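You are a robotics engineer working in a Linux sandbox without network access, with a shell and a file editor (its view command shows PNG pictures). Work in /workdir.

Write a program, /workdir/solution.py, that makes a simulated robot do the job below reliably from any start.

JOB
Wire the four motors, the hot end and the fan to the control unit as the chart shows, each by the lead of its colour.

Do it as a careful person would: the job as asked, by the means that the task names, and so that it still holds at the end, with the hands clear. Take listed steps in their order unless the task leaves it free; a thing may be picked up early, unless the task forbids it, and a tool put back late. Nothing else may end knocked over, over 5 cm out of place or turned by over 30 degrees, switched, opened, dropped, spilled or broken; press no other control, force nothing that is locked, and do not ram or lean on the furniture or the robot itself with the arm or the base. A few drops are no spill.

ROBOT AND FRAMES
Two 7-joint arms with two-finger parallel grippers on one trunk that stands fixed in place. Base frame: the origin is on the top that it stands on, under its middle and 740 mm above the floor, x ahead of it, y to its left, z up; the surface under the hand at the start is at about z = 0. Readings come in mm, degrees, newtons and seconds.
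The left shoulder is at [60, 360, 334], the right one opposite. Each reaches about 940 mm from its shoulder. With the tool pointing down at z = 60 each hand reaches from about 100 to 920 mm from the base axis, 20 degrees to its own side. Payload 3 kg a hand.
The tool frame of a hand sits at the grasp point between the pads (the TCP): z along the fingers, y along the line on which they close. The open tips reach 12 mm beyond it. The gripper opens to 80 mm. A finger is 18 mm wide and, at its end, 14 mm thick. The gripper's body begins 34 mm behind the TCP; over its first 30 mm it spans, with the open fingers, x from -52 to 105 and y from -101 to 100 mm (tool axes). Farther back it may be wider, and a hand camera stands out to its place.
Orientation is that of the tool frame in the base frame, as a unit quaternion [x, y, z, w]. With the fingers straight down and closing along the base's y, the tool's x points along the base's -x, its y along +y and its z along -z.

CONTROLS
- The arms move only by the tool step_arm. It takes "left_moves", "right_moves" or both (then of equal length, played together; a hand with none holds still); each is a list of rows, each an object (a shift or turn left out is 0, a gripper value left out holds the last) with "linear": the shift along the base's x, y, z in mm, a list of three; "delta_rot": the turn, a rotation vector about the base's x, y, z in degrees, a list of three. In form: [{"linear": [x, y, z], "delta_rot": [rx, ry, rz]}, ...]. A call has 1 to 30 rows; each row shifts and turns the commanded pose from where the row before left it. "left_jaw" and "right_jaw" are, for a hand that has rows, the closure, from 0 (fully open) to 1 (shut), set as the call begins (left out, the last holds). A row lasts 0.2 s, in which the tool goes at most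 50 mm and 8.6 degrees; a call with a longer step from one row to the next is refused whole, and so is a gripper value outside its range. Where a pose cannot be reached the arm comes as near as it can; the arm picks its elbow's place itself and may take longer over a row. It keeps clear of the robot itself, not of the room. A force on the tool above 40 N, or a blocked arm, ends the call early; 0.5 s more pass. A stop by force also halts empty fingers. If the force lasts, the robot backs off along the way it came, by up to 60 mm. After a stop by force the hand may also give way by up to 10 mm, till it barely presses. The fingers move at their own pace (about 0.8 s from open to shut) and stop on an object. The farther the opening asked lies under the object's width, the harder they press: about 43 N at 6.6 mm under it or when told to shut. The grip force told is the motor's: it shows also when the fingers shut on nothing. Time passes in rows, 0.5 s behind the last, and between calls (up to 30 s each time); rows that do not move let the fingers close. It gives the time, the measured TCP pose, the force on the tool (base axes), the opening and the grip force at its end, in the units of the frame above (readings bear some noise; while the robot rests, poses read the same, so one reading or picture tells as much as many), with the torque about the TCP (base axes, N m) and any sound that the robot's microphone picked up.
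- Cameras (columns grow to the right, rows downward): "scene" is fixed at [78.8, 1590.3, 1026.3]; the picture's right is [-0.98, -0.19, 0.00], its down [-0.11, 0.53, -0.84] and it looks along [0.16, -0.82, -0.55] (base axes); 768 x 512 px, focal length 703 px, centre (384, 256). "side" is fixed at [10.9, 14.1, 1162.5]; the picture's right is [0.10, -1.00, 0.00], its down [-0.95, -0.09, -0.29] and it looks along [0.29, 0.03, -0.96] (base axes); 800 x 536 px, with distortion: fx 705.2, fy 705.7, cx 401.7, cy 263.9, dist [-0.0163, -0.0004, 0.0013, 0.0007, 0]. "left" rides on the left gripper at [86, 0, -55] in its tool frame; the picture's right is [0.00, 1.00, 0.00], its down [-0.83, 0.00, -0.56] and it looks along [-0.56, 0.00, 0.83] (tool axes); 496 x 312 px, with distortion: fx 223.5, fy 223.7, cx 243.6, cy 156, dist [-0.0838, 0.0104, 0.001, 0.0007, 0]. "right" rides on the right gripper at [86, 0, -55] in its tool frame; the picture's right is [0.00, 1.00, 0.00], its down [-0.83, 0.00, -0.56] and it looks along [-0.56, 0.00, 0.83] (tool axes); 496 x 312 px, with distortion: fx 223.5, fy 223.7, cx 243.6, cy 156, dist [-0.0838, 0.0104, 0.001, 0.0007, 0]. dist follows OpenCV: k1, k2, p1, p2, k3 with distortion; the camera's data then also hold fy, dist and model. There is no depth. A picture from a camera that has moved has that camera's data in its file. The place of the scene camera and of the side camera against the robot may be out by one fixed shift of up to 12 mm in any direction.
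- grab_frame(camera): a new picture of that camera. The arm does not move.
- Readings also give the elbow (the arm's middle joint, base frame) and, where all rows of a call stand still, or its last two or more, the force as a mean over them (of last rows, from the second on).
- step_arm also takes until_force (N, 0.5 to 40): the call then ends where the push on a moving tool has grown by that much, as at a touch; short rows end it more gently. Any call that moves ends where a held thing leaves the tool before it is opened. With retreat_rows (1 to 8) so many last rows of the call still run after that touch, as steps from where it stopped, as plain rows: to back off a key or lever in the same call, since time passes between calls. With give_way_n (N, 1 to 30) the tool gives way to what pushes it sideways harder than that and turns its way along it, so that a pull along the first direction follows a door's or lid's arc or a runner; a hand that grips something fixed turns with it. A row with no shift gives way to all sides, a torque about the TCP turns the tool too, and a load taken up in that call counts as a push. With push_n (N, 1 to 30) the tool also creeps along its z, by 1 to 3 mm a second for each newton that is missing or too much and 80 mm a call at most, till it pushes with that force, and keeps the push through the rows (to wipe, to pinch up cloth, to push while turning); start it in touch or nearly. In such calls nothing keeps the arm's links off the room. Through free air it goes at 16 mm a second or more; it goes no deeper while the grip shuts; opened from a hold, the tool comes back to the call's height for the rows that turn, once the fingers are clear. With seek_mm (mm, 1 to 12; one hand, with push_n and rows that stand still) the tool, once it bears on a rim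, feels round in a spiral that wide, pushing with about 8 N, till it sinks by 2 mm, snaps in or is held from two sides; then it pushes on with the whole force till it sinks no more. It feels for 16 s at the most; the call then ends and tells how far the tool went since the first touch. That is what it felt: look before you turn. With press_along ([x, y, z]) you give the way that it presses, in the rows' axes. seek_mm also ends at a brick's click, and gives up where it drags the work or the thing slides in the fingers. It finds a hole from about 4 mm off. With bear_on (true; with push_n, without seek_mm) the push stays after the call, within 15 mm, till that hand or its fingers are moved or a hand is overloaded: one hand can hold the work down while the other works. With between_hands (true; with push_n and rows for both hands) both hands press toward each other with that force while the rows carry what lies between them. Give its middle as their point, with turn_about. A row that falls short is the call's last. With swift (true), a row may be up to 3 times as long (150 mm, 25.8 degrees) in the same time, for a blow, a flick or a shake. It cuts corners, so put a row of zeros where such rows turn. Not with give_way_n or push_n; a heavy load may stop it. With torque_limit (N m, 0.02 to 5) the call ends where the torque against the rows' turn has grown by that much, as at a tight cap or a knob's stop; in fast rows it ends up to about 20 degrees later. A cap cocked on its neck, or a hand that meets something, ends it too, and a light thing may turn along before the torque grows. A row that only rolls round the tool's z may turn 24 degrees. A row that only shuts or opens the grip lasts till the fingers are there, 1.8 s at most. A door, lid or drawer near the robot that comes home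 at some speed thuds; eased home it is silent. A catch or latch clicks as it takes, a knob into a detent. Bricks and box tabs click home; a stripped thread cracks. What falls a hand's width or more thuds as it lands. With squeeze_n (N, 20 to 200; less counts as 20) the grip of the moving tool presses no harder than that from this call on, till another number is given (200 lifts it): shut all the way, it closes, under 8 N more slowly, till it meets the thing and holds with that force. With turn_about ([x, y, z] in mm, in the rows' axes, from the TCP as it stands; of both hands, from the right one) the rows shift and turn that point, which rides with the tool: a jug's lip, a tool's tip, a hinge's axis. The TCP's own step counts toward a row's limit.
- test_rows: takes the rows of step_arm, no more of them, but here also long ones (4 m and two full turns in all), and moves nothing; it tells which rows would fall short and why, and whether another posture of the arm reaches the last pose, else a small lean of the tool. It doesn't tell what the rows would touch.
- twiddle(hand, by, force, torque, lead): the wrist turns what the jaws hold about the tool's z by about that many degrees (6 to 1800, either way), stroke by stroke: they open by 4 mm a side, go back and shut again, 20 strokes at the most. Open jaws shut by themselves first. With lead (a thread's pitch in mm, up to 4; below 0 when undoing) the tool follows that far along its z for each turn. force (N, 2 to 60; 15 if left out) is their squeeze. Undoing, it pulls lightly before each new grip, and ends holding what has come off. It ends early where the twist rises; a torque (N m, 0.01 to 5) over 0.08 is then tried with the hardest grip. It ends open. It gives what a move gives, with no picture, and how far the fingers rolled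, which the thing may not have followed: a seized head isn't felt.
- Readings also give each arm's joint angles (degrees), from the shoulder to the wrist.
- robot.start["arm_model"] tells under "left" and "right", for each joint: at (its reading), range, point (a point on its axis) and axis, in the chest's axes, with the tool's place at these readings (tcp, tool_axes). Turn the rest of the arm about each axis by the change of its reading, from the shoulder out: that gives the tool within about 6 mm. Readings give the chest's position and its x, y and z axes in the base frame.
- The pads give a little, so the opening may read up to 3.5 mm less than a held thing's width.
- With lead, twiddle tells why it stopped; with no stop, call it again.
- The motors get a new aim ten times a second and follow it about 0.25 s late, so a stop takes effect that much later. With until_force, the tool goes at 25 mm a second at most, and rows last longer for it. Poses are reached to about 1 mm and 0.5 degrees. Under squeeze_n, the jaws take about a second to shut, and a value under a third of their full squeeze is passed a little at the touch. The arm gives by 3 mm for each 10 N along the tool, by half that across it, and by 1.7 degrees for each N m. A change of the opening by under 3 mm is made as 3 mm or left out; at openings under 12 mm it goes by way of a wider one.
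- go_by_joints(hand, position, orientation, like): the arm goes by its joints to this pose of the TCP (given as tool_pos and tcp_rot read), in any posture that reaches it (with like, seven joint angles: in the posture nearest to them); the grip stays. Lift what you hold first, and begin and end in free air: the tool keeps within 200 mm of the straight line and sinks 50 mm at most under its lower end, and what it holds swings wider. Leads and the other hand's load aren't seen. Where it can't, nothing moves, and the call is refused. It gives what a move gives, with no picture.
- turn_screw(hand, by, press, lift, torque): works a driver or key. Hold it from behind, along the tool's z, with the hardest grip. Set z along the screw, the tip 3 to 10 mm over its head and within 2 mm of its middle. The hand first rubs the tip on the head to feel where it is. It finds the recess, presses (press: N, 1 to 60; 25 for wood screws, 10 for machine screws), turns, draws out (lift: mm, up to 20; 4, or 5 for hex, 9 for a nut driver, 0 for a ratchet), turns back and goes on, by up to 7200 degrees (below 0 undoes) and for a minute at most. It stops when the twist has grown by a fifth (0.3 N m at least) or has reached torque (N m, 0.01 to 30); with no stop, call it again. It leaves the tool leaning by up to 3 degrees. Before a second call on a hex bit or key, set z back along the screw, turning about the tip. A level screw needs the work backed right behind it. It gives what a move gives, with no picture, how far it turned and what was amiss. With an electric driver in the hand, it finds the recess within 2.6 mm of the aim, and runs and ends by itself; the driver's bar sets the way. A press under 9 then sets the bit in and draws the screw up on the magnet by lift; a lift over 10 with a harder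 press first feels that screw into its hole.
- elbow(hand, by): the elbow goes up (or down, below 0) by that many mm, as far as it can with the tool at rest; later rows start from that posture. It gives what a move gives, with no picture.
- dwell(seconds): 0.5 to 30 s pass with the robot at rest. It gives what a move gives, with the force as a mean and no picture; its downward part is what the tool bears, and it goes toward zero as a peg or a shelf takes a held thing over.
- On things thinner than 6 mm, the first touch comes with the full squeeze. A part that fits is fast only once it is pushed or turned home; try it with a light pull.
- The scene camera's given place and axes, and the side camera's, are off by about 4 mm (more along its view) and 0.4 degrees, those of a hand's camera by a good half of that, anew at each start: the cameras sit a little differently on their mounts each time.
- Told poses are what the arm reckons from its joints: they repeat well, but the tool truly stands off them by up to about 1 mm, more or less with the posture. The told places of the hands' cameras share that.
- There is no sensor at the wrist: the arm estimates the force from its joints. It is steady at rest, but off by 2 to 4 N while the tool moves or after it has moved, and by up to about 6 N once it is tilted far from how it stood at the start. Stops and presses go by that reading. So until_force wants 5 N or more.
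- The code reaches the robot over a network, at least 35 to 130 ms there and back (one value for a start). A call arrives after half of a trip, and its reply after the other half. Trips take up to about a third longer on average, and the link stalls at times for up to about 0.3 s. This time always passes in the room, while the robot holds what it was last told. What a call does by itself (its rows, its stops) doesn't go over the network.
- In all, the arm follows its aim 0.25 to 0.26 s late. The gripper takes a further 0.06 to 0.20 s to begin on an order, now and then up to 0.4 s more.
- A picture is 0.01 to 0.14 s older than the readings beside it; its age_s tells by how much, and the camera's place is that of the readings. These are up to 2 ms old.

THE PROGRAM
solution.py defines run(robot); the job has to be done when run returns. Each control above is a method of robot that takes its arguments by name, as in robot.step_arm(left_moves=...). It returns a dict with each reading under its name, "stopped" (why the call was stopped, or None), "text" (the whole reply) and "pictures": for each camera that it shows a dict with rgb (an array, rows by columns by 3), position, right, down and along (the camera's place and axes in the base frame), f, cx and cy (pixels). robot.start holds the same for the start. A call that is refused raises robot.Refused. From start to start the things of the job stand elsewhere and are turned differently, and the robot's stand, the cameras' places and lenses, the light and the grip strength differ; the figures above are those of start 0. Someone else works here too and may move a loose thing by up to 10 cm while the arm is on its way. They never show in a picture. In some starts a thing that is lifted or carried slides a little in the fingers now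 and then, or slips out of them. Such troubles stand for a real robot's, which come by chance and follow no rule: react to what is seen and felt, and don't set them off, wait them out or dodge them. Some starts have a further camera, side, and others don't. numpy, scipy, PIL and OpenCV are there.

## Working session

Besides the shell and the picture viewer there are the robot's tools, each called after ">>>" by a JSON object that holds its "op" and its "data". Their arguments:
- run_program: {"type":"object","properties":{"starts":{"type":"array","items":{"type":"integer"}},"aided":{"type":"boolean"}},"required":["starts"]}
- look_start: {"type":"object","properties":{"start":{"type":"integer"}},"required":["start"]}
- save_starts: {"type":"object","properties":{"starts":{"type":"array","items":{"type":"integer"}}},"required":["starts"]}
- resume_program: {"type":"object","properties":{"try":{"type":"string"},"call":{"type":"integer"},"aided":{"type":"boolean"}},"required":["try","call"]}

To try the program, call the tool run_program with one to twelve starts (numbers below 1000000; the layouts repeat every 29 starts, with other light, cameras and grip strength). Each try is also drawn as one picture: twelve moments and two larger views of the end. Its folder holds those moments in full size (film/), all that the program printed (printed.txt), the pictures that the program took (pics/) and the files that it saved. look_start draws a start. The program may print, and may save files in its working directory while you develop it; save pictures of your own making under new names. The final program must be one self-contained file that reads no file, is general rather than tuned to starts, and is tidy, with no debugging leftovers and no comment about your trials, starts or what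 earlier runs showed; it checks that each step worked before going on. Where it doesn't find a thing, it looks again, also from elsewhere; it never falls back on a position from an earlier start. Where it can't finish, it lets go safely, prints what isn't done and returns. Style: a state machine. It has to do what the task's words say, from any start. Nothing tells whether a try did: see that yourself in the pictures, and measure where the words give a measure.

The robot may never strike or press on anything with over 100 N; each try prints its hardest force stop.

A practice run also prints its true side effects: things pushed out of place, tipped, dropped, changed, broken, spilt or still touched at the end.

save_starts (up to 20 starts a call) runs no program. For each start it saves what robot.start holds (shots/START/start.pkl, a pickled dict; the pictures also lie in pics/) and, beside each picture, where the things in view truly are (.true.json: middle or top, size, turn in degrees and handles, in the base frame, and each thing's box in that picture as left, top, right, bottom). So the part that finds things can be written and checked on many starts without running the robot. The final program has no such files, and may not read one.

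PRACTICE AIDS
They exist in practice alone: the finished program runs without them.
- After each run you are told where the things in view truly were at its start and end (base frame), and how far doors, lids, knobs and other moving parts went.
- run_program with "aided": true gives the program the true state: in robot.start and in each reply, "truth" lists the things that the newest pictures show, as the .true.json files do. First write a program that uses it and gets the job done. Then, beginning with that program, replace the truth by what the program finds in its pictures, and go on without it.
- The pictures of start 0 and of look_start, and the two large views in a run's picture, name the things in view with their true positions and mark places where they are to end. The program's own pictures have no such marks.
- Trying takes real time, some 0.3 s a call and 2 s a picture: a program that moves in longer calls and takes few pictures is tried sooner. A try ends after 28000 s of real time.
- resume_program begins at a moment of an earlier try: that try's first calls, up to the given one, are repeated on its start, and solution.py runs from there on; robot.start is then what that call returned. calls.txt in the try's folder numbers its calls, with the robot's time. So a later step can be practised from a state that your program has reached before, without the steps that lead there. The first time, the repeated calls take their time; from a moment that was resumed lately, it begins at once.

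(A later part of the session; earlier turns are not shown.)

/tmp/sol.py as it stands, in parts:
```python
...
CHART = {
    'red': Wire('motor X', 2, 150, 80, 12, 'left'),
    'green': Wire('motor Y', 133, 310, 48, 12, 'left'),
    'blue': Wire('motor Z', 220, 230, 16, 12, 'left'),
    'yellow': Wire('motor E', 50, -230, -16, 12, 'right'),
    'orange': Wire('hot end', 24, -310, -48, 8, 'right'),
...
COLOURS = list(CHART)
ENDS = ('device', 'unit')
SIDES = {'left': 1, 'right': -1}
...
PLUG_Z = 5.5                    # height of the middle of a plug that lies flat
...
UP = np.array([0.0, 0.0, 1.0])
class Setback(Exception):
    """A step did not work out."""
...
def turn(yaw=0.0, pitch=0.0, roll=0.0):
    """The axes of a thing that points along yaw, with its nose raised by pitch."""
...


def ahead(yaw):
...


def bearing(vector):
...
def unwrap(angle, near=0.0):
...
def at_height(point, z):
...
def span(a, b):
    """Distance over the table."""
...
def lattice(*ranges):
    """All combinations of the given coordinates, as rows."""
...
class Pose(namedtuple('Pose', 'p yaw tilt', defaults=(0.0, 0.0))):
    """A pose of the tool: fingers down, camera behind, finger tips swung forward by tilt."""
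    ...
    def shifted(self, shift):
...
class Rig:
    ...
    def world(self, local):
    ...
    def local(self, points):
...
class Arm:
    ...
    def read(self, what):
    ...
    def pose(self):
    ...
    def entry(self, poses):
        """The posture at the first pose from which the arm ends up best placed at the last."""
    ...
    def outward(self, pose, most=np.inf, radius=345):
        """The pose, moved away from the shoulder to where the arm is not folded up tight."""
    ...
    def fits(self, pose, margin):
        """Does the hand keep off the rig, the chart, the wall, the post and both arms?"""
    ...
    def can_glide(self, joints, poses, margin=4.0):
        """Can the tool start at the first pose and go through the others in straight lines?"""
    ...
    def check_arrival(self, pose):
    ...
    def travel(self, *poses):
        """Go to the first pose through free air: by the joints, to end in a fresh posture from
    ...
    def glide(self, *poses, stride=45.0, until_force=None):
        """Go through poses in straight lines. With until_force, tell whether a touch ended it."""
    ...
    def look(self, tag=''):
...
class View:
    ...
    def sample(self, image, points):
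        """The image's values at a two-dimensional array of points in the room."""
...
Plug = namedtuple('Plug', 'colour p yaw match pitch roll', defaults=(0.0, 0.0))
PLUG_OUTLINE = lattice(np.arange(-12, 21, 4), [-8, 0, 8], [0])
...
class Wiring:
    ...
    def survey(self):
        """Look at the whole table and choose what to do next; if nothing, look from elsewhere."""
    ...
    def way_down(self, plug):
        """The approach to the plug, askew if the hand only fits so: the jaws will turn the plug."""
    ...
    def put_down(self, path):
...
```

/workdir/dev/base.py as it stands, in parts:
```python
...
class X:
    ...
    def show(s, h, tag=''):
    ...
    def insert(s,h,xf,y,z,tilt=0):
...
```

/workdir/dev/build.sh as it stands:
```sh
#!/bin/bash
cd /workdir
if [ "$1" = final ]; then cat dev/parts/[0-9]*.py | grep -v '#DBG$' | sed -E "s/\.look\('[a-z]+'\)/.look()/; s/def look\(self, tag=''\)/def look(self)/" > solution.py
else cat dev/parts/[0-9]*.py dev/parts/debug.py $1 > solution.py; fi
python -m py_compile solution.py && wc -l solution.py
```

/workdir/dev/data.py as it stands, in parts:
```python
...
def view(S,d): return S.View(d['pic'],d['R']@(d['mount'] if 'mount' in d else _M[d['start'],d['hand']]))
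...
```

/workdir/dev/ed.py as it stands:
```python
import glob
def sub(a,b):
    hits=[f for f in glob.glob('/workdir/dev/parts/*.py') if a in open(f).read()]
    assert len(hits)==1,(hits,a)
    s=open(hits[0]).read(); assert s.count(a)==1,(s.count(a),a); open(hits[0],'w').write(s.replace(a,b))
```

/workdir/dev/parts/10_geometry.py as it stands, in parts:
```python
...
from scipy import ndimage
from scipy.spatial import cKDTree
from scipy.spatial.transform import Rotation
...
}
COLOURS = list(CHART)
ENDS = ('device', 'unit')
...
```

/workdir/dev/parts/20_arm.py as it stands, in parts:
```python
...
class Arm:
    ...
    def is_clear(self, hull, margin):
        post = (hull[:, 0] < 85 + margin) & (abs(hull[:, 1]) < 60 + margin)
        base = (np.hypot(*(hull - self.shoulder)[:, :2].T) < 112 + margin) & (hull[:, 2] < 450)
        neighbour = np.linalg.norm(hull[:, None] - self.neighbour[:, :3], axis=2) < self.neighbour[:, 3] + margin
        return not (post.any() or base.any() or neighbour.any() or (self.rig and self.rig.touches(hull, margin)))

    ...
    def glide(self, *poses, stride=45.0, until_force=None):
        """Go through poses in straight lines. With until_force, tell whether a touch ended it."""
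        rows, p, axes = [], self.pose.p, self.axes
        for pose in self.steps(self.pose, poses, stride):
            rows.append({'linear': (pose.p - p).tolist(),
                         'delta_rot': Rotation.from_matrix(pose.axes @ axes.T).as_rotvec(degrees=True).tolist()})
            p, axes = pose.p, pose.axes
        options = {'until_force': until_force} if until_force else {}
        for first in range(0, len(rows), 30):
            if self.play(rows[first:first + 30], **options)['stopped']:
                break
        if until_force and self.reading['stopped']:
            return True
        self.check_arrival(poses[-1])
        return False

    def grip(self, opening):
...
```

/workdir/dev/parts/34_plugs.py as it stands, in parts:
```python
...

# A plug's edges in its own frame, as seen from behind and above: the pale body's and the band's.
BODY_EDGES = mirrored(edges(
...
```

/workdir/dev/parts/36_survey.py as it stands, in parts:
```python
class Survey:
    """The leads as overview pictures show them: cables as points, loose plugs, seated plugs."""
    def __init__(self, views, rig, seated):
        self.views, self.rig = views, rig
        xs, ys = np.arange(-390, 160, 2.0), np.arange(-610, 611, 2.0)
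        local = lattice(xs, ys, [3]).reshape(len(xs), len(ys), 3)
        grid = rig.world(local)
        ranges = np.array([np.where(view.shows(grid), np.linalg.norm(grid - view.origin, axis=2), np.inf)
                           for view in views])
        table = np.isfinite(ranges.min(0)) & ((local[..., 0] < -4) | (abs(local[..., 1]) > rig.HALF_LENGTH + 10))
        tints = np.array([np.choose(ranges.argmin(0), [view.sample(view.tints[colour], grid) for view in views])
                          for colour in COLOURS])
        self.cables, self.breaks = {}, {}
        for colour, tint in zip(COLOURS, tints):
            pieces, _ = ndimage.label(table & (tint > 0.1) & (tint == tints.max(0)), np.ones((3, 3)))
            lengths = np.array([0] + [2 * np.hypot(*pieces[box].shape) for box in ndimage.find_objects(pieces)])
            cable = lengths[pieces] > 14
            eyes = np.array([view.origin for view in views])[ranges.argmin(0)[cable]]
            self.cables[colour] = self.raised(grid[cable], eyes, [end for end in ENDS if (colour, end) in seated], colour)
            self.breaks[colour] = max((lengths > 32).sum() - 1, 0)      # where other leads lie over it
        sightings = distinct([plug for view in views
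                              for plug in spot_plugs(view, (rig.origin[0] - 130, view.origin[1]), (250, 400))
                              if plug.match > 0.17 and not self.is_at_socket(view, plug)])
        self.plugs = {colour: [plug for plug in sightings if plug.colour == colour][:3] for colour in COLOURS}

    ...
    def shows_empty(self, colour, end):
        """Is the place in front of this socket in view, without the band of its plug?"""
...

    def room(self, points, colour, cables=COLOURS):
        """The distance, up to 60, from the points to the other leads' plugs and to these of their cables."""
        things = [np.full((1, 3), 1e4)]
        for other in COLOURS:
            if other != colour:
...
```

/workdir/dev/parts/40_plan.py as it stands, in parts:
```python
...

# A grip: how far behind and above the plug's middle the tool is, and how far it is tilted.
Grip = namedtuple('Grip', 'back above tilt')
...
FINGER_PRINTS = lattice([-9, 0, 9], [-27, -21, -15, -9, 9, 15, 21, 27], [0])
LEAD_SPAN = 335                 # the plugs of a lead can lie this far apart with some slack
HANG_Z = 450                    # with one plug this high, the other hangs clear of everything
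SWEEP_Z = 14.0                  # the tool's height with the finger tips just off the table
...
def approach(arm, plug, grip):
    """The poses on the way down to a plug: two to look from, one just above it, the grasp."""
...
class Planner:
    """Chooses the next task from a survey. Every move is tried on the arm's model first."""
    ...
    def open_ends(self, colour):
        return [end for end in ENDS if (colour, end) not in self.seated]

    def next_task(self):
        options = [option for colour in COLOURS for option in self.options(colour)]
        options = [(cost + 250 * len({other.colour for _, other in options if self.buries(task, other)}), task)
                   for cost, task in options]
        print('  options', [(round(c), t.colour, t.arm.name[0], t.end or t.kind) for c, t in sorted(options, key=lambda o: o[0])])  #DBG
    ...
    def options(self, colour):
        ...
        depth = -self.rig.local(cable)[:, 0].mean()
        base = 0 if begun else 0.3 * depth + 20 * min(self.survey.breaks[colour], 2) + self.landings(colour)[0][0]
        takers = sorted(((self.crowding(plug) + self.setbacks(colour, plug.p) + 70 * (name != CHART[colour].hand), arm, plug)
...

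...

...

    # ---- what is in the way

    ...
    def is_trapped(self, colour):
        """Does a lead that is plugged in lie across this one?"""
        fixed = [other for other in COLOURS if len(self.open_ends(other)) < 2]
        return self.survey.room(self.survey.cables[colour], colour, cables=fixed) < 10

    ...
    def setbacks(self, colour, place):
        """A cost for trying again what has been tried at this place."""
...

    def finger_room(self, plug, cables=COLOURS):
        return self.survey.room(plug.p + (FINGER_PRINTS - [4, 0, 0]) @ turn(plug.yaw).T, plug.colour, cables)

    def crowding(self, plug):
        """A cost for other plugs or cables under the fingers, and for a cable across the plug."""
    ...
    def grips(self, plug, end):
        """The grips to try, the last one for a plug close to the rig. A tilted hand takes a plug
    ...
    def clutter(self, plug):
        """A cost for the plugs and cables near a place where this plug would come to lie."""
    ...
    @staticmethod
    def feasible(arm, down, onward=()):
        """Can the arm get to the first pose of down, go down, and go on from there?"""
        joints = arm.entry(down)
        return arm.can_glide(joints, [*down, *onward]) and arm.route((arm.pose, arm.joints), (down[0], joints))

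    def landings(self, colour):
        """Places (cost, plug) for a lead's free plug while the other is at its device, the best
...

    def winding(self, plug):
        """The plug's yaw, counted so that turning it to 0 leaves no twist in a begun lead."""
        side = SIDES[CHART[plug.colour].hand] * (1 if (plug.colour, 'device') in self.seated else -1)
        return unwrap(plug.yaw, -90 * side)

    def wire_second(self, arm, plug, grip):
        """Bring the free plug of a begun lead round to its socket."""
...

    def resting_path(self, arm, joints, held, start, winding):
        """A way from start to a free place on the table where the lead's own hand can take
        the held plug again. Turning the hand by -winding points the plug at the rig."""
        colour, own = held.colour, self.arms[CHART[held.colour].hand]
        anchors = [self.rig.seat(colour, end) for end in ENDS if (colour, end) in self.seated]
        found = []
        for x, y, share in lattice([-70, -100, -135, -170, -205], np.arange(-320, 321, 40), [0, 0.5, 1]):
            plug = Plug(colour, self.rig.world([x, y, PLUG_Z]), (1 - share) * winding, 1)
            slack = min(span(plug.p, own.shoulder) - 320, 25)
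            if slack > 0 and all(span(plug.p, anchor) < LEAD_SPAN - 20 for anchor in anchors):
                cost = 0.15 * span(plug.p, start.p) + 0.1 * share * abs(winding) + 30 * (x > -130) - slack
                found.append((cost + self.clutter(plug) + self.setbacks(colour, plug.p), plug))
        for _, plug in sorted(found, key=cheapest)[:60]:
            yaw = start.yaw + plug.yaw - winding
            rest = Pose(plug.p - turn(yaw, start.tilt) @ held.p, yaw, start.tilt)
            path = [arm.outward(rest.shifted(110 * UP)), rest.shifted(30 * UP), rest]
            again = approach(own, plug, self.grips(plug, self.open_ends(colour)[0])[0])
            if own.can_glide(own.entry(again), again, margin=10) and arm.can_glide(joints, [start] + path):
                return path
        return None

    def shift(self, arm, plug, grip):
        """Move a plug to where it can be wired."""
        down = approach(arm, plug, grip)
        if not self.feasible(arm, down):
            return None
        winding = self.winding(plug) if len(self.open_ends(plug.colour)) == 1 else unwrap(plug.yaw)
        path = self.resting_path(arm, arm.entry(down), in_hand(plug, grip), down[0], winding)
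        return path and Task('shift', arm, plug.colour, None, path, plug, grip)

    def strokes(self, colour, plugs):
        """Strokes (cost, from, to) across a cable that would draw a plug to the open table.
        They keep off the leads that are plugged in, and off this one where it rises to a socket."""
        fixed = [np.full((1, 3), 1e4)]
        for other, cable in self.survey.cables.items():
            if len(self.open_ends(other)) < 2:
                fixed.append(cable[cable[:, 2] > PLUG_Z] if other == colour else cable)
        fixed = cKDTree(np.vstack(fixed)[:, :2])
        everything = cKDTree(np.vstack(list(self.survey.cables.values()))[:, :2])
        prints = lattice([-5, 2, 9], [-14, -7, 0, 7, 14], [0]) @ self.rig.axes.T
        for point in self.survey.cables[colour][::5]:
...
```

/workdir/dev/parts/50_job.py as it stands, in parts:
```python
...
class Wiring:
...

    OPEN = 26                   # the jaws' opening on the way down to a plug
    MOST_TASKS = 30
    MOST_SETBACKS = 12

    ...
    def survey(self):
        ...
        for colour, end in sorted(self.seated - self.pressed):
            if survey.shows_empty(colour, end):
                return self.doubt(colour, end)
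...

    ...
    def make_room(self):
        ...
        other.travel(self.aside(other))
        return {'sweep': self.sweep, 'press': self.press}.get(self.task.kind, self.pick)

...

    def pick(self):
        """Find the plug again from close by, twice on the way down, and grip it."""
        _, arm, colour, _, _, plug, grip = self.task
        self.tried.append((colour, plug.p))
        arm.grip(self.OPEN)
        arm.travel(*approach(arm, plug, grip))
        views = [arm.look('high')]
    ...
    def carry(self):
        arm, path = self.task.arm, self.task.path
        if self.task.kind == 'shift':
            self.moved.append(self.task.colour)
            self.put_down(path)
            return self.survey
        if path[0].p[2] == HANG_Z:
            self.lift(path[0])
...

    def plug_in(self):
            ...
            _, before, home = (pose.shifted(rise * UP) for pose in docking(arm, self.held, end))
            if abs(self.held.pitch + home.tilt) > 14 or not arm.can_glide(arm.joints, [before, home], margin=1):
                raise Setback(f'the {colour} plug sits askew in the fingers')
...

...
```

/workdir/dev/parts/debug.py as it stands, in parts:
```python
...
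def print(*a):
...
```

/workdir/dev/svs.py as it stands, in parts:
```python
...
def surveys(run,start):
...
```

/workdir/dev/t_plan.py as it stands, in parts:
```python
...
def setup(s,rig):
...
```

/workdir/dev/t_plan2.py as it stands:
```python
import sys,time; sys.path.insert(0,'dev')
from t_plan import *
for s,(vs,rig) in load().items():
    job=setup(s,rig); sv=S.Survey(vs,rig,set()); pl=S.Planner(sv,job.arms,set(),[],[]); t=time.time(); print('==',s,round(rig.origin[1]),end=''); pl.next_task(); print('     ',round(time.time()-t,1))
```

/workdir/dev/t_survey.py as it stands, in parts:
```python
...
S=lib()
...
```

```bash
cd /workdir && cp -r dev/parts /tmp/parts_023 && cat > /tmp/e1.py <<'E'
import sys; sys.path.insert(0,'dev')
from ed import sub
def between(f,a,b,new):
    f='/workdir/dev/parts/'+f; s=open(f).read(); i=s.index(a); j=s.index(b,i) if b else len(s); open(f,'w').write(s[:i]+new+s[j:])
sub("from scipy.spatial import cKDTree","from scipy.sparse.csgraph import dijkstra\nfrom scipy.spatial import cKDTree")
sub("post = (hull[:, 0] < 85 + margin) & (abs(hull[:, 1]) < 60 + margin)","post = np.hypot(np.maximum(hull[:, 0], 0), 1.45 * hull[:, 1]) < 86 + margin")
sub("""        if until_force and self.reading['stopped']:
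            return True
        self.check_arrival(poses[-1])
        return False
""","""        if until_force:
            return bool(self.reading['stopped']) or np.linalg.norm(self.pose.p - poses[-1].p) > 4
        self.check_arrival(poses[-1])
        return False
""")
sub("not arm.can_glide(arm.joints, [before, home], margin=1):","not arm.fits(home, 1):")
sub("            if survey.shows_empty(colour, end):","            if not self.blank_looks and survey.shows_empty(colour, end):")
# seeing
sub("# A plug's edges in its own frame, as seen",'''def spot_cable(view, place):
    """A place on a lead, moved sideways to where a view from behind shows the lead; or None."""
    shifts = np.arange(-14, 15.0)
    points = place.p + lattice(np.arange(-8, 9, 2), shifts, [0]).reshape(-1, len(shifts), 3) @ turn(place.yaw).T
    profile = view.sample(view.tints[place.colour], points).mean(0)
    if profile.max() < 0.08:
        return None
    return place._replace(p=place.p + np.average(shifts, weights=profile ** 2) * ahead(place.yaw + 90))


# A plug's edges in its own frame, as seen''')
sub("self.cables, self.breaks = {}, {}","self.cables, self.breaks, self.obstacles = {}, {}, {}")
between('36_survey.py',"    def room(",None,'''    def stations(self, colour, start, distances):
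        """Follow a cable from start. Gives (distance, the place there as a plug that points onward)."""
        points = np.vstack([start, self.cables[colour]])
        tree = cKDTree(points[:, :2])
        along = dijkstra(tree.sparse_distance_matrix(tree, 22), indices=0)
        for distance in distances:
            near, far = (points[abs(along - distance - offset) < 4] for offset in (-8, 8))
            if len(near) and len(far):
                near, far = near.mean(0), far.mean(0)
                yield distance, Plug(colour, (near + far) / 2, bearing(far - near), 1)

    def room(self, points, colour, cables=tuple(COLOURS)):
        """The distance, up to 60, from the points to the other leads' plugs and to these of their cables."""
        if (colour, cables) not in self.obstacles:
            things = [np.full((1, 3), 1e4)]
            for other in COLOURS:
                if other != colour:
                    things += [plug.p + PLUG_OUTLINE @ turn(plug.yaw).T for plug in self.plugs[other]]
                    things += [self.cables[other]] * (other in cables)
            self.obstacles[colour, cables] = cKDTree(np.vstack(things)[:, :2])
        return min(60.0, self.obstacles[colour, cables].query(np.reshape(points, (-1, 3))[:, :2])[0].min())
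''')
sub("cables=tuple(COLOURS)):","cables=COLOURS):")
sub("COLOURS = list(CHART)","COLOURS = tuple(CHART)")
sub("fixed = [other for other in COLOURS if len(self.open_ends(other)) < 2]","fixed = tuple(other for other in COLOURS if self.anchors(other))")
# planning
between('40_plan.py',"# A grip: how far","HANG_Z =",'''# A grip: how far behind and above the plug's middle the tool is, how far it is tilted, and the
# jaws' opening on the way down.
Grip = namedtuple('Grip', 'back above tilt opening', defaults=(26,))
# A task. 'wire': carry the plug along path and plug it in at end. 'pull': pinch the lead at the
# place given as plug and put it down at the end of path. 'sweep': push the cable along path.
# 'press': press the plug at end home.
Task = namedtuple('Task', 'kind arm colour end path plug grip', defaults=(None,) * 4)

LEAD_LENGTH = 370               # along the cable, between the middles of its plugs
LEAD_SPAN = 335                 # the plugs of a lead can lie this far apart with some slack
''')
sub('''        return [end for end in ENDS if (colour, end) not in self.seated]
''','''        return [end for end in ENDS if (colour, end) not in self.seated]

    def anchors(self, colour):
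        """The seats in which this lead is plugged in."""
        return [self.rig.seat(colour, end) for end in ENDS if (colour, end) in self.seated]
''')
between('40_plan.py',"        base = 0 if begun","    # ---- what is in the way",'''        base = -1000 if begun else 0.3 * depth + 20 * min(self.survey.breaks[colour], 2) + self.landings(colour)[0][0]
        takers = sorted(((self.crowding(plug) + self.setbacks(colour, plug.p) + 70 * (name != CHART[colour].hand), arm, plug)
                         for name, arm in self.arms.items() for plug in plugs), key=cheapest)
        plan = self.wire_second if begun else self.wire_first
        planned = ((trouble, plan(arm, plug, grip)) for trouble, arm, plug in takers for grip in self.grips(plug, ends[0]))
        trouble, wiring = next((entry for entry in planned if entry[1]), (0, None))
        if wiring:
            yield base + trouble, wiring
            if trouble < 210:
                return
        elif not begun and depth < 150:
            base -= 700
        for cost, task in filter(None, [self.pull(colour, plugs), self.sweep(colour, plugs)]):
            yield base + cost + 200 * self.moved.count(colour), task

''')
sub('''    def finger_room(self, plug, cables=COLOURS):
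        return self.survey.room(plug.p + (FINGER_PRINTS - [4, 0, 0]) @ turn(plug.yaw).T, plug.colour, cables)
''','''    def finger_room(self, plug, cables=COLOURS, opening=26):
        """How far the open fingers would stay from the other leads at this plug."""
        prints = lattice([-13, -4, 5], np.outer([-1, 1], np.linspace(6, opening / 2 + 14, 4)).ravel(), [0])
        return self.survey.room(plug.p + prints @ turn(plug.yaw).T, plug.colour, cables)
''')
sub("def feasible(arm, down, onward=()):","def feasible(arm, down, onward=(), margin=4.0):")
sub("return arm.can_glide(joints, [*down, *onward]) and","return arm.can_glide(joints, [*down, *onward], margin) and")
between('40_plan.py',"    def winding(",'    def wire_second','''    def winding(self, plug):
        """The plug's yaw, counted so that turning it to 0 leaves no twist in a begun lead."""
        ends = self.open_ends(plug.colour)
        return unwrap(plug.yaw, 90 * SIDES[CHART[plug.colour].hand] * (('device' in ends) - ('unit' in ends)))

''')
between('40_plan.py',"    def resting_path(",None,'''    def resting_path(self, arm, joints, held, start, winding):
        """A way from start to a free place on the table where the lead's own hand can take
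        the held plug again. Turning the hand by -winding points the plug at the rig."""
        colour, own, anchors = held.colour, self.arms[CHART[held.colour].hand], self.anchors(held.colour)
        found = []
        for x, y, yaw in lattice([-70, -100, -135, -170, -205], np.arange(-320, 321, 40), np.arange(-135, 136, 45)):
            plug, heading = Plug(colour, self.rig.world([x, y, PLUG_Z]), yaw, 1), start.yaw + yaw - winding
            rest = Pose(plug.p - turn(heading, start.tilt) @ held.p, heading, start.tilt)
            slack = min(span(plug.p, own.shoulder) - 320, 25)
            if slack > 0 and all(span(rest.p, anchor) + abs(held.p[0]) < LEAD_SPAN - 10
                                 and abs(yaw - bearing(plug.p - anchor)) % 360 != 180 for anchor in anchors):
                cost = 0.15 * span(rest.p, start.p) + 0.1 * abs(yaw - winding) + 30 * (x > -130) - slack
                found.append((cost + self.clutter(plug) + self.setbacks(colour, plug.p), plug, rest))
        for _, plug, rest in sorted(found, key=cheapest)[:80]:
            over = rest._replace(p=at_height((rest.p + plug.p) / 2, rest.p[2] + 110))
            path = [arm.outward(over), rest.shifted(30 * UP), rest]
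            again = approach(own, plug, self.grips(plug, self.open_ends(colour)[0])[0])
            untwisted = not anchors or abs(again[0].yaw - self.winding(plug)) + abs(plug.yaw - self.winding(plug)) < 1
            if untwisted and arm.can_glide(joints, [start] + path) and own.can_glide(own.entry(again), again, margin=10):
                return path
        return None

    def holds(self, colour, plugs):
        """Where a lead could be pinched: (how far behind a free plug, the place as a plug that
        points that way, the grip). A cable is pinched only where no other one lies near it."""
        places = [(along, place._replace(yaw=place.yaw + 180))
                  for plug in plugs for along, place in self.survey.stations(colour, plug.p, range(35, 130, 15))]
        places += [(LEAD_LENGTH - along, place)
                   for seat in self.anchors(colour) for along, place in self.survey.stations(colour, seat, range(230, 330, 15))]
        return ([(0, plug, Grip(0, 10.5, 0)) for plug in plugs if self.crowding(plug) < 100]
                + [(behind, place, Grip(0, 10.5, 0, 16)) for behind, place in places
                   if place.p[2] < PLUG_Z and self.finger_room(place, opening=16) > 3])

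    def pull(self, colour, plugs):
        """Pinch the lead, from either side, and bring its plug to where it can be wired. Gives (cost, task)."""
        pinches = [(150 + 0.4 * behind + 10 * (sense < 0) + 30 * (arm.name != CHART[colour].hand)
                    + self.setbacks(colour, place.p) - min(self.finger_room(place, opening=grip.opening), 15),
                    arm, sense, behind, place, grip)
                   for behind, place, grip in self.holds(colour, plugs) for arm in self.arms.values() for sense in (1, -1)]
        for cost, arm, sense, behind, place, grip in sorted(pinches, key=cheapest):
            hold = place._replace(yaw=place.yaw + 90 - 90 * sense)
            down, held = approach(arm, hold, grip), Plug(colour, np.array([sense * behind, 0, -grip.above]), 0, 1)
            path = self.feasible(arm, down) and self.resting_path(arm, arm.entry(down), held, down[0], self.winding(place))
            if path:
                return cost, Task('pull', arm, colour, None, path, hold, grip)
        return None

    def strokes(self, colour, plugs):
        """Strokes (cost, from, to) across a cable that would draw a plug to the open table.
        They keep off the leads that are plugged in, and off this one where it rises to a socket."""
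        fixed = [np.full((1, 3), 1e4)]
        for other, cable in self.survey.cables.items():
            if self.anchors(other):
                fixed.append(cable[cable[:, 2] > PLUG_Z] if other == colour else cable)
        fixed = cKDTree(np.vstack(fixed)[:, :2])
        everything = cKDTree(np.vstack(list(self.survey.cables.values()))[:, :2])
        for point in self.survey.cables[colour][::7]:
            plug = min((plug.p for plug in plugs), key=lambda p: span(p, point), default=point)
            behind = span(point, plug)
            for sense, gap in lattice([-1, 1], [9, 12, 17, 24, 40]):
                way = sense * ahead(self.rig.yaw)
                start = at_height(point - gap * way, SWEEP_Z)
                prints = start + lattice([-9, -2, 5], [-14, -7, 0, 7, 14], [0]) @ turn(bearing(way)).T
                room = everything.query(prints[:, :2])[0].min()
                if room < 1.5 or self.survey.room(prints, None, cables=()) < 3:
                    continue
                cost = 0.3 * abs(behind - 80) + 40 * (behind < 35) - 6 * min(room, 9) + 0.2 * gap + self.setbacks(colour, start)
                for length in (35, 55, 80, 110, 140):
                    line = np.linspace(start, start + (gap + length - 10) * way, 15)
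                    if fixed.query(line[:, :2])[0].min() < 28:
                        break
                    drawn = plug + np.clip(1.05 - behind / 400, 0.3, 1) * length * way
                    dragged = 15 * (self.survey.room(line, colour) < 14) + 40 * (self.survey.room(line, colour, cables=()) < 30)
                    yield cost + dragged - 1.5 * self.slack(colour, drawn) + 0.1 * length, start, line[-1]

    def sweep(self, colour, plugs):
        """Push the cable, and with it a plug that no hand can take, with shut fingers. Gives (cost, task)."""
        strokes = [(cost + 30 * (arm.name != CHART[colour].hand), arm, start, end)
                   for cost, start, end in self.strokes(colour, plugs) for arm in self.arms.values()
                   if all(295 < span(p, arm.shoulder) < 790 for p in (start, end))]
        for _, arm, start, end in sorted(strokes, key=cheapest):
            for yaw, tilt, margin in [(0, 0, 4), (0, 13, 4), (0, 21, 2), (-90 * arm.side, 0, 4)]:
                low = Pose(start + 0.14 * tilt * UP, self.rig.yaw + yaw, tilt)
                stop = Pose(end, low.yaw)
                down = [arm.outward(low.shifted(110 * UP), 45), low.shifted(22 * UP), low]
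                if arm.fits(low, margin) and arm.fits(stop, 4) and self.feasible(arm, down, [stop, stop.shifted(25 * UP)], margin):
                    return 330, Task('sweep', arm, colour, None, down + [stop])
        return None
''')
sub("""span(rest.p, anchor) + abs(held.p[0]) < LEAD_SPAN - 10
                                 and abs(yaw - bearing(plug.p - anchor)) % 360 != 180 for anchor in anchors):""","span(rest.p, anchor) + abs(held.p[0]) < LEAD_SPAN - 10 for anchor in anchors):")
# job
sub("return {'sweep': self.sweep, 'press': self.press}.get(self.task.kind, self.pick)","return {'wire': self.pick, 'pull': self.pull, 'sweep': self.sweep, 'press': self.press}[self.task.kind]")
sub('''    def pick(self):
''','''    def pull(self):
        """Centre the jaws on the lead, pinch it and lay it down elsewhere; if it is caught, lay it back."""
        _, arm, colour, _, path, hold, grip = self.task
        self.tried.append((colour, hold.p))
        self.moved.append(colour)
        arm.grip(grip.opening)
        arm.travel(*approach(arm, hold, grip))
        hold = spot_cable(arm.look('cable'), hold)
        if hold is None:
            raise Setback(f'the {colour} lead is no longer where it lay')
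        high, low, above, grasp = self.way_down(hold)
        arm.glide(high, low, above)
        arm.glide(grasp, stride=3, until_force=9)
        show(arm, f'pinch {(hold.p - self.task.plug.p).round(1)} to {path[-1].p.round()} {round(path[-1].yaw)}')  #DBG
        if arm.grip(0) < 2:
            raise Setback(f'the jaws missed the {colour} lead')
        show(arm, 'pinched')  #DBG
        caught = arm.glide(above, high, *path[:-1], until_force=10)
        show(arm, f'pulled {caught}')  #DBG
        self.put_down([above, grasp] if caught else path[-2:])
        return self.survey

    def pick(self):
''')
sub('''        if self.task.kind == 'shift':
            self.moved.append(self.task.colour)
            self.put_down(path)
            return self.survey
''','')
sub('''        arm.grip(self.OPEN)
        arm.travel(*approach(arm, plug, grip))''','''        arm.grip(grip.opening)
        arm.travel(*approach(arm, plug, grip))''')
sub("OPEN = 26                   # the jaws' opening on the way down to a plug","OPEN = 26                   # the jaws' opening for letting go on the table")
E
python /tmp/e1.py && dev/build.sh && cat > dev/t_x.py <<'E'
import sys; sys.path.insert(0,'dev')
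from t_plan import *
from svs import surveys
ALL={(c,e) for c in S.COLOURS for e in S.ENDS}
def go(run,s,i,seated):
    vs,rig,n=surveys(run,s)[i]; job=setup(s,rig); t=time.time()
    sv=S.Survey(vs,rig,seated); pl=S.Planner(sv,job.arms,seated,[],[]); print('==',s,n); k=pl.next_task()
    if k and k.kind!='wire': print('    ',[(rig.local(p.p).round(),round(p.yaw),p.tilt) for p in k.path])
    print('    ',round(time.time()-t,1))
if __name__=='__main__':
  go('023',31,-6,{x for x in ALL if x[0]!='red'})
  go('023',31,0,set()); go('023',121,0,set()); go('023',61,0,set())
  go('023',121,-4,{x for x in ALL if x[0]!='purple'})
E
python dev/t_x.py; python dev/t_plan2.py 2>&1 | cut -c1-260
```

```text
1406 solution.py
== 31 d080
  options [(295, 'red', 'r', 'pull'), (422, 'red', 'r', 'sweep')]
  plan right red pull 295 (array([164., 196.]), np.float64(107.71916047300445)) Grip(back=0, above=10.5, tilt=0, opening=16)
     [(array([-204.,  194.,  126.]), -45, np.float64(0.0)), (array([-237.,  227.,   46.]), -45, np.float64(0.0)), (array([-237.,  227.,   16.]), -45, np.float64(0.0))]
     1.6
== 31 d008
  options [(-323, 'green', 'l', 'sweep'), (8, 'blue', 'l', 'device'), (53, 'yellow', 'r', 'device'), (85, 'orange', 'r', 'device'), (86, 'purple', 'r', 'device'), (294, 'red', 'r', 'pull'), (421, 'red', 'r', 'sweep')]
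  plan left green sweep -323 None None
     [(array([-15.,  -0., 127.]), 0, 21), (array([-15.,  -0.,  39.]), 0, 21), (array([-15.,  -0.,  17.]), 0, 21), (array([-132.,   -0.,   14.]), 0, 0.0)]
     1.9
== 121 d008
  options [(-487, 'purple', 'r', 'pull'), (46, 'blue', 'l', 'device'), (105, 'yellow', 'r', 'device'), (187, 'orange', 'r', 'pull'), (327, 'red', 'l', 'device'), (331, 'green', 'l', 'device'), (382, 'orange', 'r', 'sweep')]
  plan right purple pull -487 (array([ 466., -450.]), np.float64(90.0)) Grip(back=0, above=10.5, tilt=0, opening=26)
     [(array([-135.,  -40.,  126.]), 135, np.float64(0.0)), (array([-135.,  -40.,   46.]), 135, np.float64(0.0)), (array([-135.,  -40.,   16.]), 135, np.float64(0.0))]
     4.5
== 61 d008
  options [(-293, 'purple', 'r', 'sweep'), (181, 'orange', 'r', 'pull'), (253, 'yellow', 'r', 'pull'), (346, 'green', 'l', 'device'), (357, 'red', 'l', 'device'), (376, 'orange', 'l', 'sweep'), (416, 'yellow', 'l', 'sweep'), (546, 'blue', 'l', 'device')]
  plan right purple sweep -293 None None
     [(array([-20., -22., 126.]), 0, 13), (array([-20., -22.,  38.]), 0, 13), (array([-20., -22.,  16.]), 0, 13), (array([-174.,  -22.,   14.]), 0, 0.0)]
     2.9
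== 121 d076
  options [(-483, 'purple', 'r', 'pull'), (-308, 'purple', 'r', 'sweep')]
  plan right purple pull -483 (array([ 355., -385.]), np.float64(239.43865235859136)) Grip(back=0, above=10.5, tilt=0, opening=16)
     [(array([-153.,  -18.,  126.]), 45, np.float64(0.0)), (array([-170.,  -35.,   46.]), 45, np.float64(0.0)), (array([-170.,  -35.,   16.]), 45, np.float64(0.0))]
     1.0
== 1 -160  options [(-259, 'blue', 'l', 'sweep'), (58, 'green', 'l', 'device'), (87, 'purple', 'r', 'device'), (89, 'red', 'l', 'device'), (329, 'yellow', 'r', 'device'), (472, 'orange', 'r', 'device')]
  plan left blue sweep -259 None None
      0.7
== 3 -60  options [(-293, 'purple', 'r', 'sweep'), (181, 'orange', 'r', 'pull'), (254, 'yellow', 'r', 'pull'), (346, 'green', 'l', 'device'), (357, 'red', 'l', 'device'), (376, 'orange', 'l', 'sweep'), (417, 'yellow', 'l', 'sweep'), (552, 'blue', 'l', 'device'
  plan right purple sweep -293 None None
      2.4
== 4 40  options [(9, 'purple', 'r', 'device'), (56, 'blue', 'l', 'device'), (65, 'yellow', 'r', 'device'), (71, 'green', 'l', 'device'), (111, 'orange', 'r', 'device'), (147, 'red', 'r', 'device')]
  plan right purple device 9 (array([ 465., -454.]), np.float64(-80.0)) Grip(back=9, above=10.3, tilt=9, opening=26)
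      0.3
== 6 40  options [(-259, 'blue', 'l', 'sweep'), (81, 'red', 'l', 'device'), (135, 'yellow', 'r', 'device'), (313, 'purple', 'r', 'device'), (335, 'green', 'l', 'device'), (429, 'orange', 'r', 'sweep')]
  plan left blue sweep -259 None None
      1.2
== 9 90  options [(-548, 'orange', 'r', 'pull'), (-509, 'purple', 'r', 'pull'), (-353, 'orange', 'r', 'sweep'), (-328, 'purple', 'r', 'sweep'), (35, 'blue', 'l', 'device'), (46, 'green', 'l', 'device'), (77, 'red', 'l', 'device'), (337, 'yellow', 'r', 'device'
  plan right orange pull -548 (array([ 416., -286.]), np.float64(-90.0)) Grip(back=0, above=10.5, tilt=0, opening=26)
      1.1
== 10 40  options [(-540, 'orange', 'r', 'pull'), (-485, 'purple', 'r', 'pull'), (-475, 'blue', 'l', 'pull'), (-345, 'orange', 'r', 'sweep'), (-340, 'purple', 'r', 'sweep'), (-312, 'blue', 'l', 'sweep'), (100, 'yellow', 'r', 'device'), (267, 'green', 'r', 'pul
  plan right orange pull -540 (array([ 340., -459.]), np.float64(-110.0)) Grip(back=0, above=10.5, tilt=0, opening=26)
      1.9
== 17 -60  options [(109, 'purple', 'l', 'device'), (130, 'orange', 'r', 'device'), (141, 'red', 'l', 'device'), (276, 'green', 'l', 'device'), (371, 'blue', 'l', 'device'), (485, 'yellow', 'l', 'device')]
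  plan left purple device 109 (array([313., -77.]), np.float64(100.0)) Grip(back=9, above=10.3, tilt=9, opening=26)
      0.5
== 20 40  options [(-310, 'green', 'l', 'sweep'), (37, 'blue', 'l', 'device'), (55, 'orange', 'r', 'device'), (123, 'red', 'l', 'device'), (260, 'purple', 'r', 'device'), (325, 'yellow', 'r', 'device')]
  plan left green sweep -310 None None
      0.6
== 22 40  options [(-538, 'orange', 'r', 'pull'), (-343, 'orange', 'r', 'sweep'), (15, 'purple', 'r', 'device'), (37, 'blue', 'l', 'device'), (65, 'red', 'l', 'device'), (67, 'green', 'l', 'device'), (259, 'yellow', 'r', 'pull'), (416, 'yellow', 'r', 'sweep')]
  plan right orange pull -538 (array([ 373., -471.]), np.float64(-90.0)) Grip(back=0, above=10.5, tilt=0, opening=26)
      1.7
== 23 -60  options [(-421, 'blue', 'l', 'pull'), (-236, 'blue', 'l', 'sweep'), (49, 'purple', 'r', 'device'), (54, 'yellow', 'r', 'device'), (234, 'orange', 'r', 'pull'), (294, 'red', 'l', 'device'), (319, 'green', 'l', 'device'), (429, 'orange', 'r', 'sweep')
  plan left blue pull -421 (array([474., 357.]), np.float64(260.0)) Grip(back=0, above=10.5, tilt=0, opening=26)
      1.7
== 27 90  options [(-546, 'purple', 'r', 'pull'), (-545, 'blue', 'l', 'pull'), (-360, 'blue', 'l', 'sweep'), (-351, 'purple', 'r', 'sweep'), (27, 'green', 'l', 'device'), (63, 'orange', 'r', 'device'), (85, 'yellow', 'r', 'device'), (237, 'red', 'r', 'pull'), 
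  plan right purple pull -546 (array([ 429., -372.]), np.float64(-80.0)) Grip(back=0, above=10.5, tilt=0, opening=26)
      1.8
== 28 -160  options [(-322, 'green', 'l', 'sweep'), (34, 'blue', 'l', 'device'), (235, 'purple', 'r', 'pull'), (357, 'red', 'l', 'device'), (367, 'yellow', 'r', 'device'), (380, 'orange', 'r', 'pull'), (430, 'purple', 'l', 'sweep'), (573, 'orange', 'r', 'sweep
  plan left green sweep -322 None None
      1.6
```

```bash
cd /workdir && sed -i 's/MOST_TASKS = 30/MOST_TASKS = 40/; s/MOST_SETBACKS = 12/MOST_SETBACKS = 15/' dev/parts/50_job.py && dev/build.sh
```

```text
1406 solution.py
```

>>> {"op": "run_program", "data": {"starts": [31,121,10,23], "aided": true}}

```text
start 31: the program ran to its end; ended at 593 s after 369 calls; force stops 0; side effects: none; picture: runs/024_start31/film.png
truly, at the start (base frame, mm): red lead middle [163.0, 108.0, 3.0]; red plug middle [159.0, -75.0, 6.0], turned 179.0 degrees; red plug middle [166.0, 291.0, 6.0], turned -1.0 degrees; green lead middle [429.0, 78.0, 3.0]; green plug middle [430.0, -105.0, 6.0], turned 180.0 degrees; green plug middle [429.0, 261.0, 6.0], turned -1.0 degrees; blue lead middle [442.0, 219.0, 3.0]; blue plug middle [446.0, 36.0, 6.0], turned -178.0 degrees; blue plug middle [435.0, 402.0, 6.0], turned 2.0 degrees; yellow lead middle [382.0, -390.0, 3.0]; yellow plug middle [349.0, -570.0, 6.0], turned 170.0 degrees; yellow plug middle [415.0, -210.0, 6.0], turned -10.0 degrees; orange lead middle [250.0, -235.0, 4.0]; orange plug middle [228.0, -416.0, 6.0], turned 175.0 degrees; orange plug middle [272.0, -54.0, 6.0], turned -6.0 degrees; purple lead middle [246.0, -163.0, 3.0]
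truly, at the end (base frame, mm): red lead middle [360.0, 64.0, 22.0]; red plug middle [454.0, 20.0, 36.0], turned 90.0 degrees; red plug middle [454.0, 90.0, 36.0], turned 90.0 degrees; green lead middle [389.0, 120.0, 17.0]; green plug middle [453.0, 249.0, 37.0], turned -87.0 degrees; green plug middle [454.0, -13.0, 36.0], turned -88.0 degrees; blue lead middle [375.0, 63.0, 16.0]; blue plug middle [454.0, -44.0, 36.0], turned -91.0 degrees; blue plug middle [454.0, 170.0, 36.0], turned -90.0 degrees; yellow lead middle [374.0, -182.0, 18.0]; yellow plug middle [454.0, -290.0, 36.0], turned -91.0 degrees; yellow plug middle [454.0, -76.0, 36.0], turned -92.0 degrees; orange lead middle [387.0, -237.0, 23.0]; orange plug middle [454.0, -108.0, 36.0], turned -89.0 degrees; orange plug middle [454.0, -370.0, 36.0], turned -91.0 degrees; purple lead middle [360.0, -185.0, 20.0]
finish t 588.1 real 750 d 96 seated 12
All six leads are wired.

start 121: the program ran to its end; ended at 690 s after 426 calls; force stops 0; side effects: none; picture: runs/024_start121/film.png
truly, at the start (base frame, mm): red lead middle [217.0, 79.0, 3.0]; red plug middle [189.0, -102.0, 6.0], turned 171.0 degrees; red plug middle [245.0, 260.0, 6.0], turned -9.0 degrees; green lead middle [420.0, 169.0, 3.0]; green plug middle [432.0, -14.0, 6.0], turned -176.0 degrees; green plug middle [407.0, 351.0, 6.0], turned 4.0 degrees; blue lead middle [347.0, 218.0, 3.0]; blue plug middle [336.0, 36.0, 6.0], turned 176.0 degrees; blue plug middle [359.0, 401.0, 6.0], turned -4.0 degrees; yellow lead middle [326.0, -388.0, 3.0]; yellow plug middle [376.0, -564.0, 6.0], turned -164.0 degrees; yellow plug middle [275.0, -212.0, 6.0], turned 16.0 degrees; orange lead middle [297.0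, -204.0, 3.0]; orange plug middle [309.0, -388.0, 6.0], turned -171.0 degrees; orange plug middle [253.0, -26.0, 6.0], turned 9.0 degrees; purple lead middle [456.0, -268.0, 3.0]
truly, at the end (base frame, mm): red lead middle [360.0, 49.0, 18.0]; red plug middle [454.0, 90.0, 36.0], turned -90.0 degrees; red plug middle [454.0, 20.0, 36.0], turned -90.0 degrees; green lead middle [431.0, 152.0, 56.0]; green plug middle [545.0, 75.0, 28.0], turned -161.0 degrees; green plug middle [454.0, 250.0, 36.0], turned -90.0 degrees; blue lead middle [373.0, 63.0, 18.0]; blue plug middle [453.0, 169.0, 37.0], turned -88.0 degrees; blue plug middle [454.0, -44.0, 36.0], turned -90.0 degrees; yellow lead middle [373.0, -183.0, 19.0]; yellow plug middle [454.0, -290.0, 37.0], turned -91.0 degrees; yellow plug middle [454.0, -76.0, 36.0], turned -90.0 degrees; orange lead middle [385.0, -240.0, 19.0]; orange plug middle [454.0, -108.0, 37.0], turned -89.0 degrees; orange plug middle [454.0, -370.0, 36.0], turned -91.0 degrees; purple lead middle [456.0, -268.0, 3.0]
Setback: the purple lead is no longer where it lay
Setback: the purple lead is no longer where it lay
Setback: the green lead is no longer where it lay
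Setback: the green lead is no longer where it lay
Setback: the green lead is no longer where it lay
Setback: the purple lead is no longer where it lay
Setback: the jaws missed the green lead
Setback: the purple lead is no longer where it lay
Setback: the purple lead is no longer where it lay
Setback: the purple lead is no longer where it lay
Setback: the purple lead is no longer where it lay
Setback: the purple lead is no longer where it lay
Setback: the purple lead is no longer where it lay
Setback: the purple lead is no longer where it lay
Setback: the purple lead is no longer where it lay
finish t 684.1 real 807 d 114 seated 9
Not done: green lead at the control unit, purple lead at the fan, purple lead at the control unit

start 10: the program ran to its end; ended at 763 s after 462 calls; force stops 0; side effects: none; picture: runs/024_start10/film.png
truly, at the start (base frame, mm): red lead middle [391.0, 346.0, 3.0]; red plug middle [446.0, 171.0, 6.0], turned -162.0 degrees; red plug middle [335.0, 520.0, 6.0], turned 18.0 degrees; green lead middle [238.0, 203.0, 5.0]; green plug middle [168.0, 34.0, 6.0], turned 158.0 degrees; green plug middle [296.0, 377.0, 7.0], turned -19.0 degrees; blue lead middle [340.0, 298.0, 3.0]; blue plug middle [397.0, 124.0, 6.0], turned -162.0 degrees; blue plug middle [283.0, 472.0, 6.0], turned 18.0 degrees; yellow lead middle [220.0, -74.0, 3.0]; yellow plug middle [241.0, -256.0, 6.0], turned -174.0 degrees; yellow plug middle [200.0, 107.0, 6.0], turned 6.0 degrees; orange lead middle [387.0, -280.0, 3.0]; orange plug middle [343.0, -457.0, 6.0], turned 166.0 degrees; orange plug middle [431.0, -102.0, 6.0], turned -14.0 degrees; purple lead middle [370.0, -205.0, 3.0]
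truly, at the end (base frame, mm): red lead middle [360.0, 142.0, 17.0]; red plug middle [454.0, 120.0, 36.0], turned -89.0 degrees; red plug middle [454.0, 190.0, 36.0], turned -90.0 degrees; green lead middle [385.0, 222.0, 26.0]; green plug middle [454.0, 350.0, 36.0], turned -89.0 degrees; green plug middle [454.0, 89.0, 36.0], turned -92.0 degrees; blue lead middle [375.0, 162.0, 26.0]; blue plug middle [453.0, 270.0, 37.0], turned 91.0 degrees; blue plug middle [454.0, 56.0, 37.0], turned 90.0 degrees; yellow lead middle [371.0, -84.0, 23.0]; yellow plug middle [454.0, -190.0, 37.0], turned -91.0 degrees; yellow plug middle [454.0, 23.0, 36.0], turned -87.0 degrees; orange lead middle [388.0, -138.0, 19.0]; orange plug middle [454.0, -9.0, 36.0], turned -88.0 degrees; orange plug middle [454.0, -270.0, 36.0], turned -91.0 degrees; purple lead middle [361.0, -87.0, 18.0]
finish t 758.9 real 971 d 116 seated 12
All six leads are wired.

start 23: the program ran to its end; ended at 809 s after 458 calls; force stops 0; side effects: none; picture: runs/024_start23/film.png
truly, at the start (base frame, mm): red lead middle [341.0, 72.0, 3.0]; red plug middle [401.0, -101.0, 6.0], turned -161.0 degrees; red plug middle [281.0, 245.0, 6.0], turned 19.0 degrees; green lead middle [243.0, 197.0, 3.0]; green plug middle [207.0, 16.0, 6.0], turned 163.0 degrees; green plug middle [313.0, 367.0, 6.0], turned -17.0 degrees; blue lead middle [452.0, 175.0, 3.0]; blue plug middle [428.0, -6.0, 6.0], turned 173.0 degrees; blue plug middle [475.0, 357.0, 6.0], turned -7.0 degrees; yellow lead middle [292.0, -188.0, 4.0]; yellow plug middle [248.0, -365.0, 6.0], turned 167.0 degrees; yellow plug middle [333.0, -10.0, 6.0], turned -12.0 degrees; orange lead middle [293.0, -224.0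, 3.0]; orange plug middle [321.0, -405.0, 6.0], turned -171.0 degrees; orange plug middle [263.0, -44.0, 6.0], turned 9.0 degrees; purple lead middle [356.0, -290.0, 3.0]
truly, at the end (base frame, mm): red lead middle [371.0, 25.0, 24.0]; red plug middle [454.0, 20.0, 36.0], turned -91.0 degrees; red plug middle [454.0, 90.0, 36.0], turned -91.0 degrees; green lead middle [386.0, 121.0, 26.0]; green plug middle [454.0, 250.0, 36.0], turned -90.0 degrees; green plug middle [454.0, -12.0, 36.0], turned -91.0 degrees; blue lead middle [373.0, 65.0, 23.0]; blue plug middle [454.0, -44.0, 36.0], turned -90.0 degrees; blue plug middle [454.0, 170.0, 37.0], turned -90.0 degrees; yellow lead middle [479.0, -264.0, 29.0]; yellow plug middle [621.0, -338.0, 8.0], turned -121.0 degrees; yellow plug middle [454.0, -290.0, 36.0], turned -91.0 degrees; orange lead middle [386.0, -238.0, 25.0]; orange plug middle [454.0, -108.0, 36.0], turned -88.0 degrees; orange plug middle [454.0, -370.0, 36.0], turned -90.0 degrees; purple lead middle [358.0, -173.0, 18.0]
Setback: the hand does not fit at the purple plug
finish t 802.2 real 1132 d 117 seated 11
Not done: yellow lead at the control unit
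```

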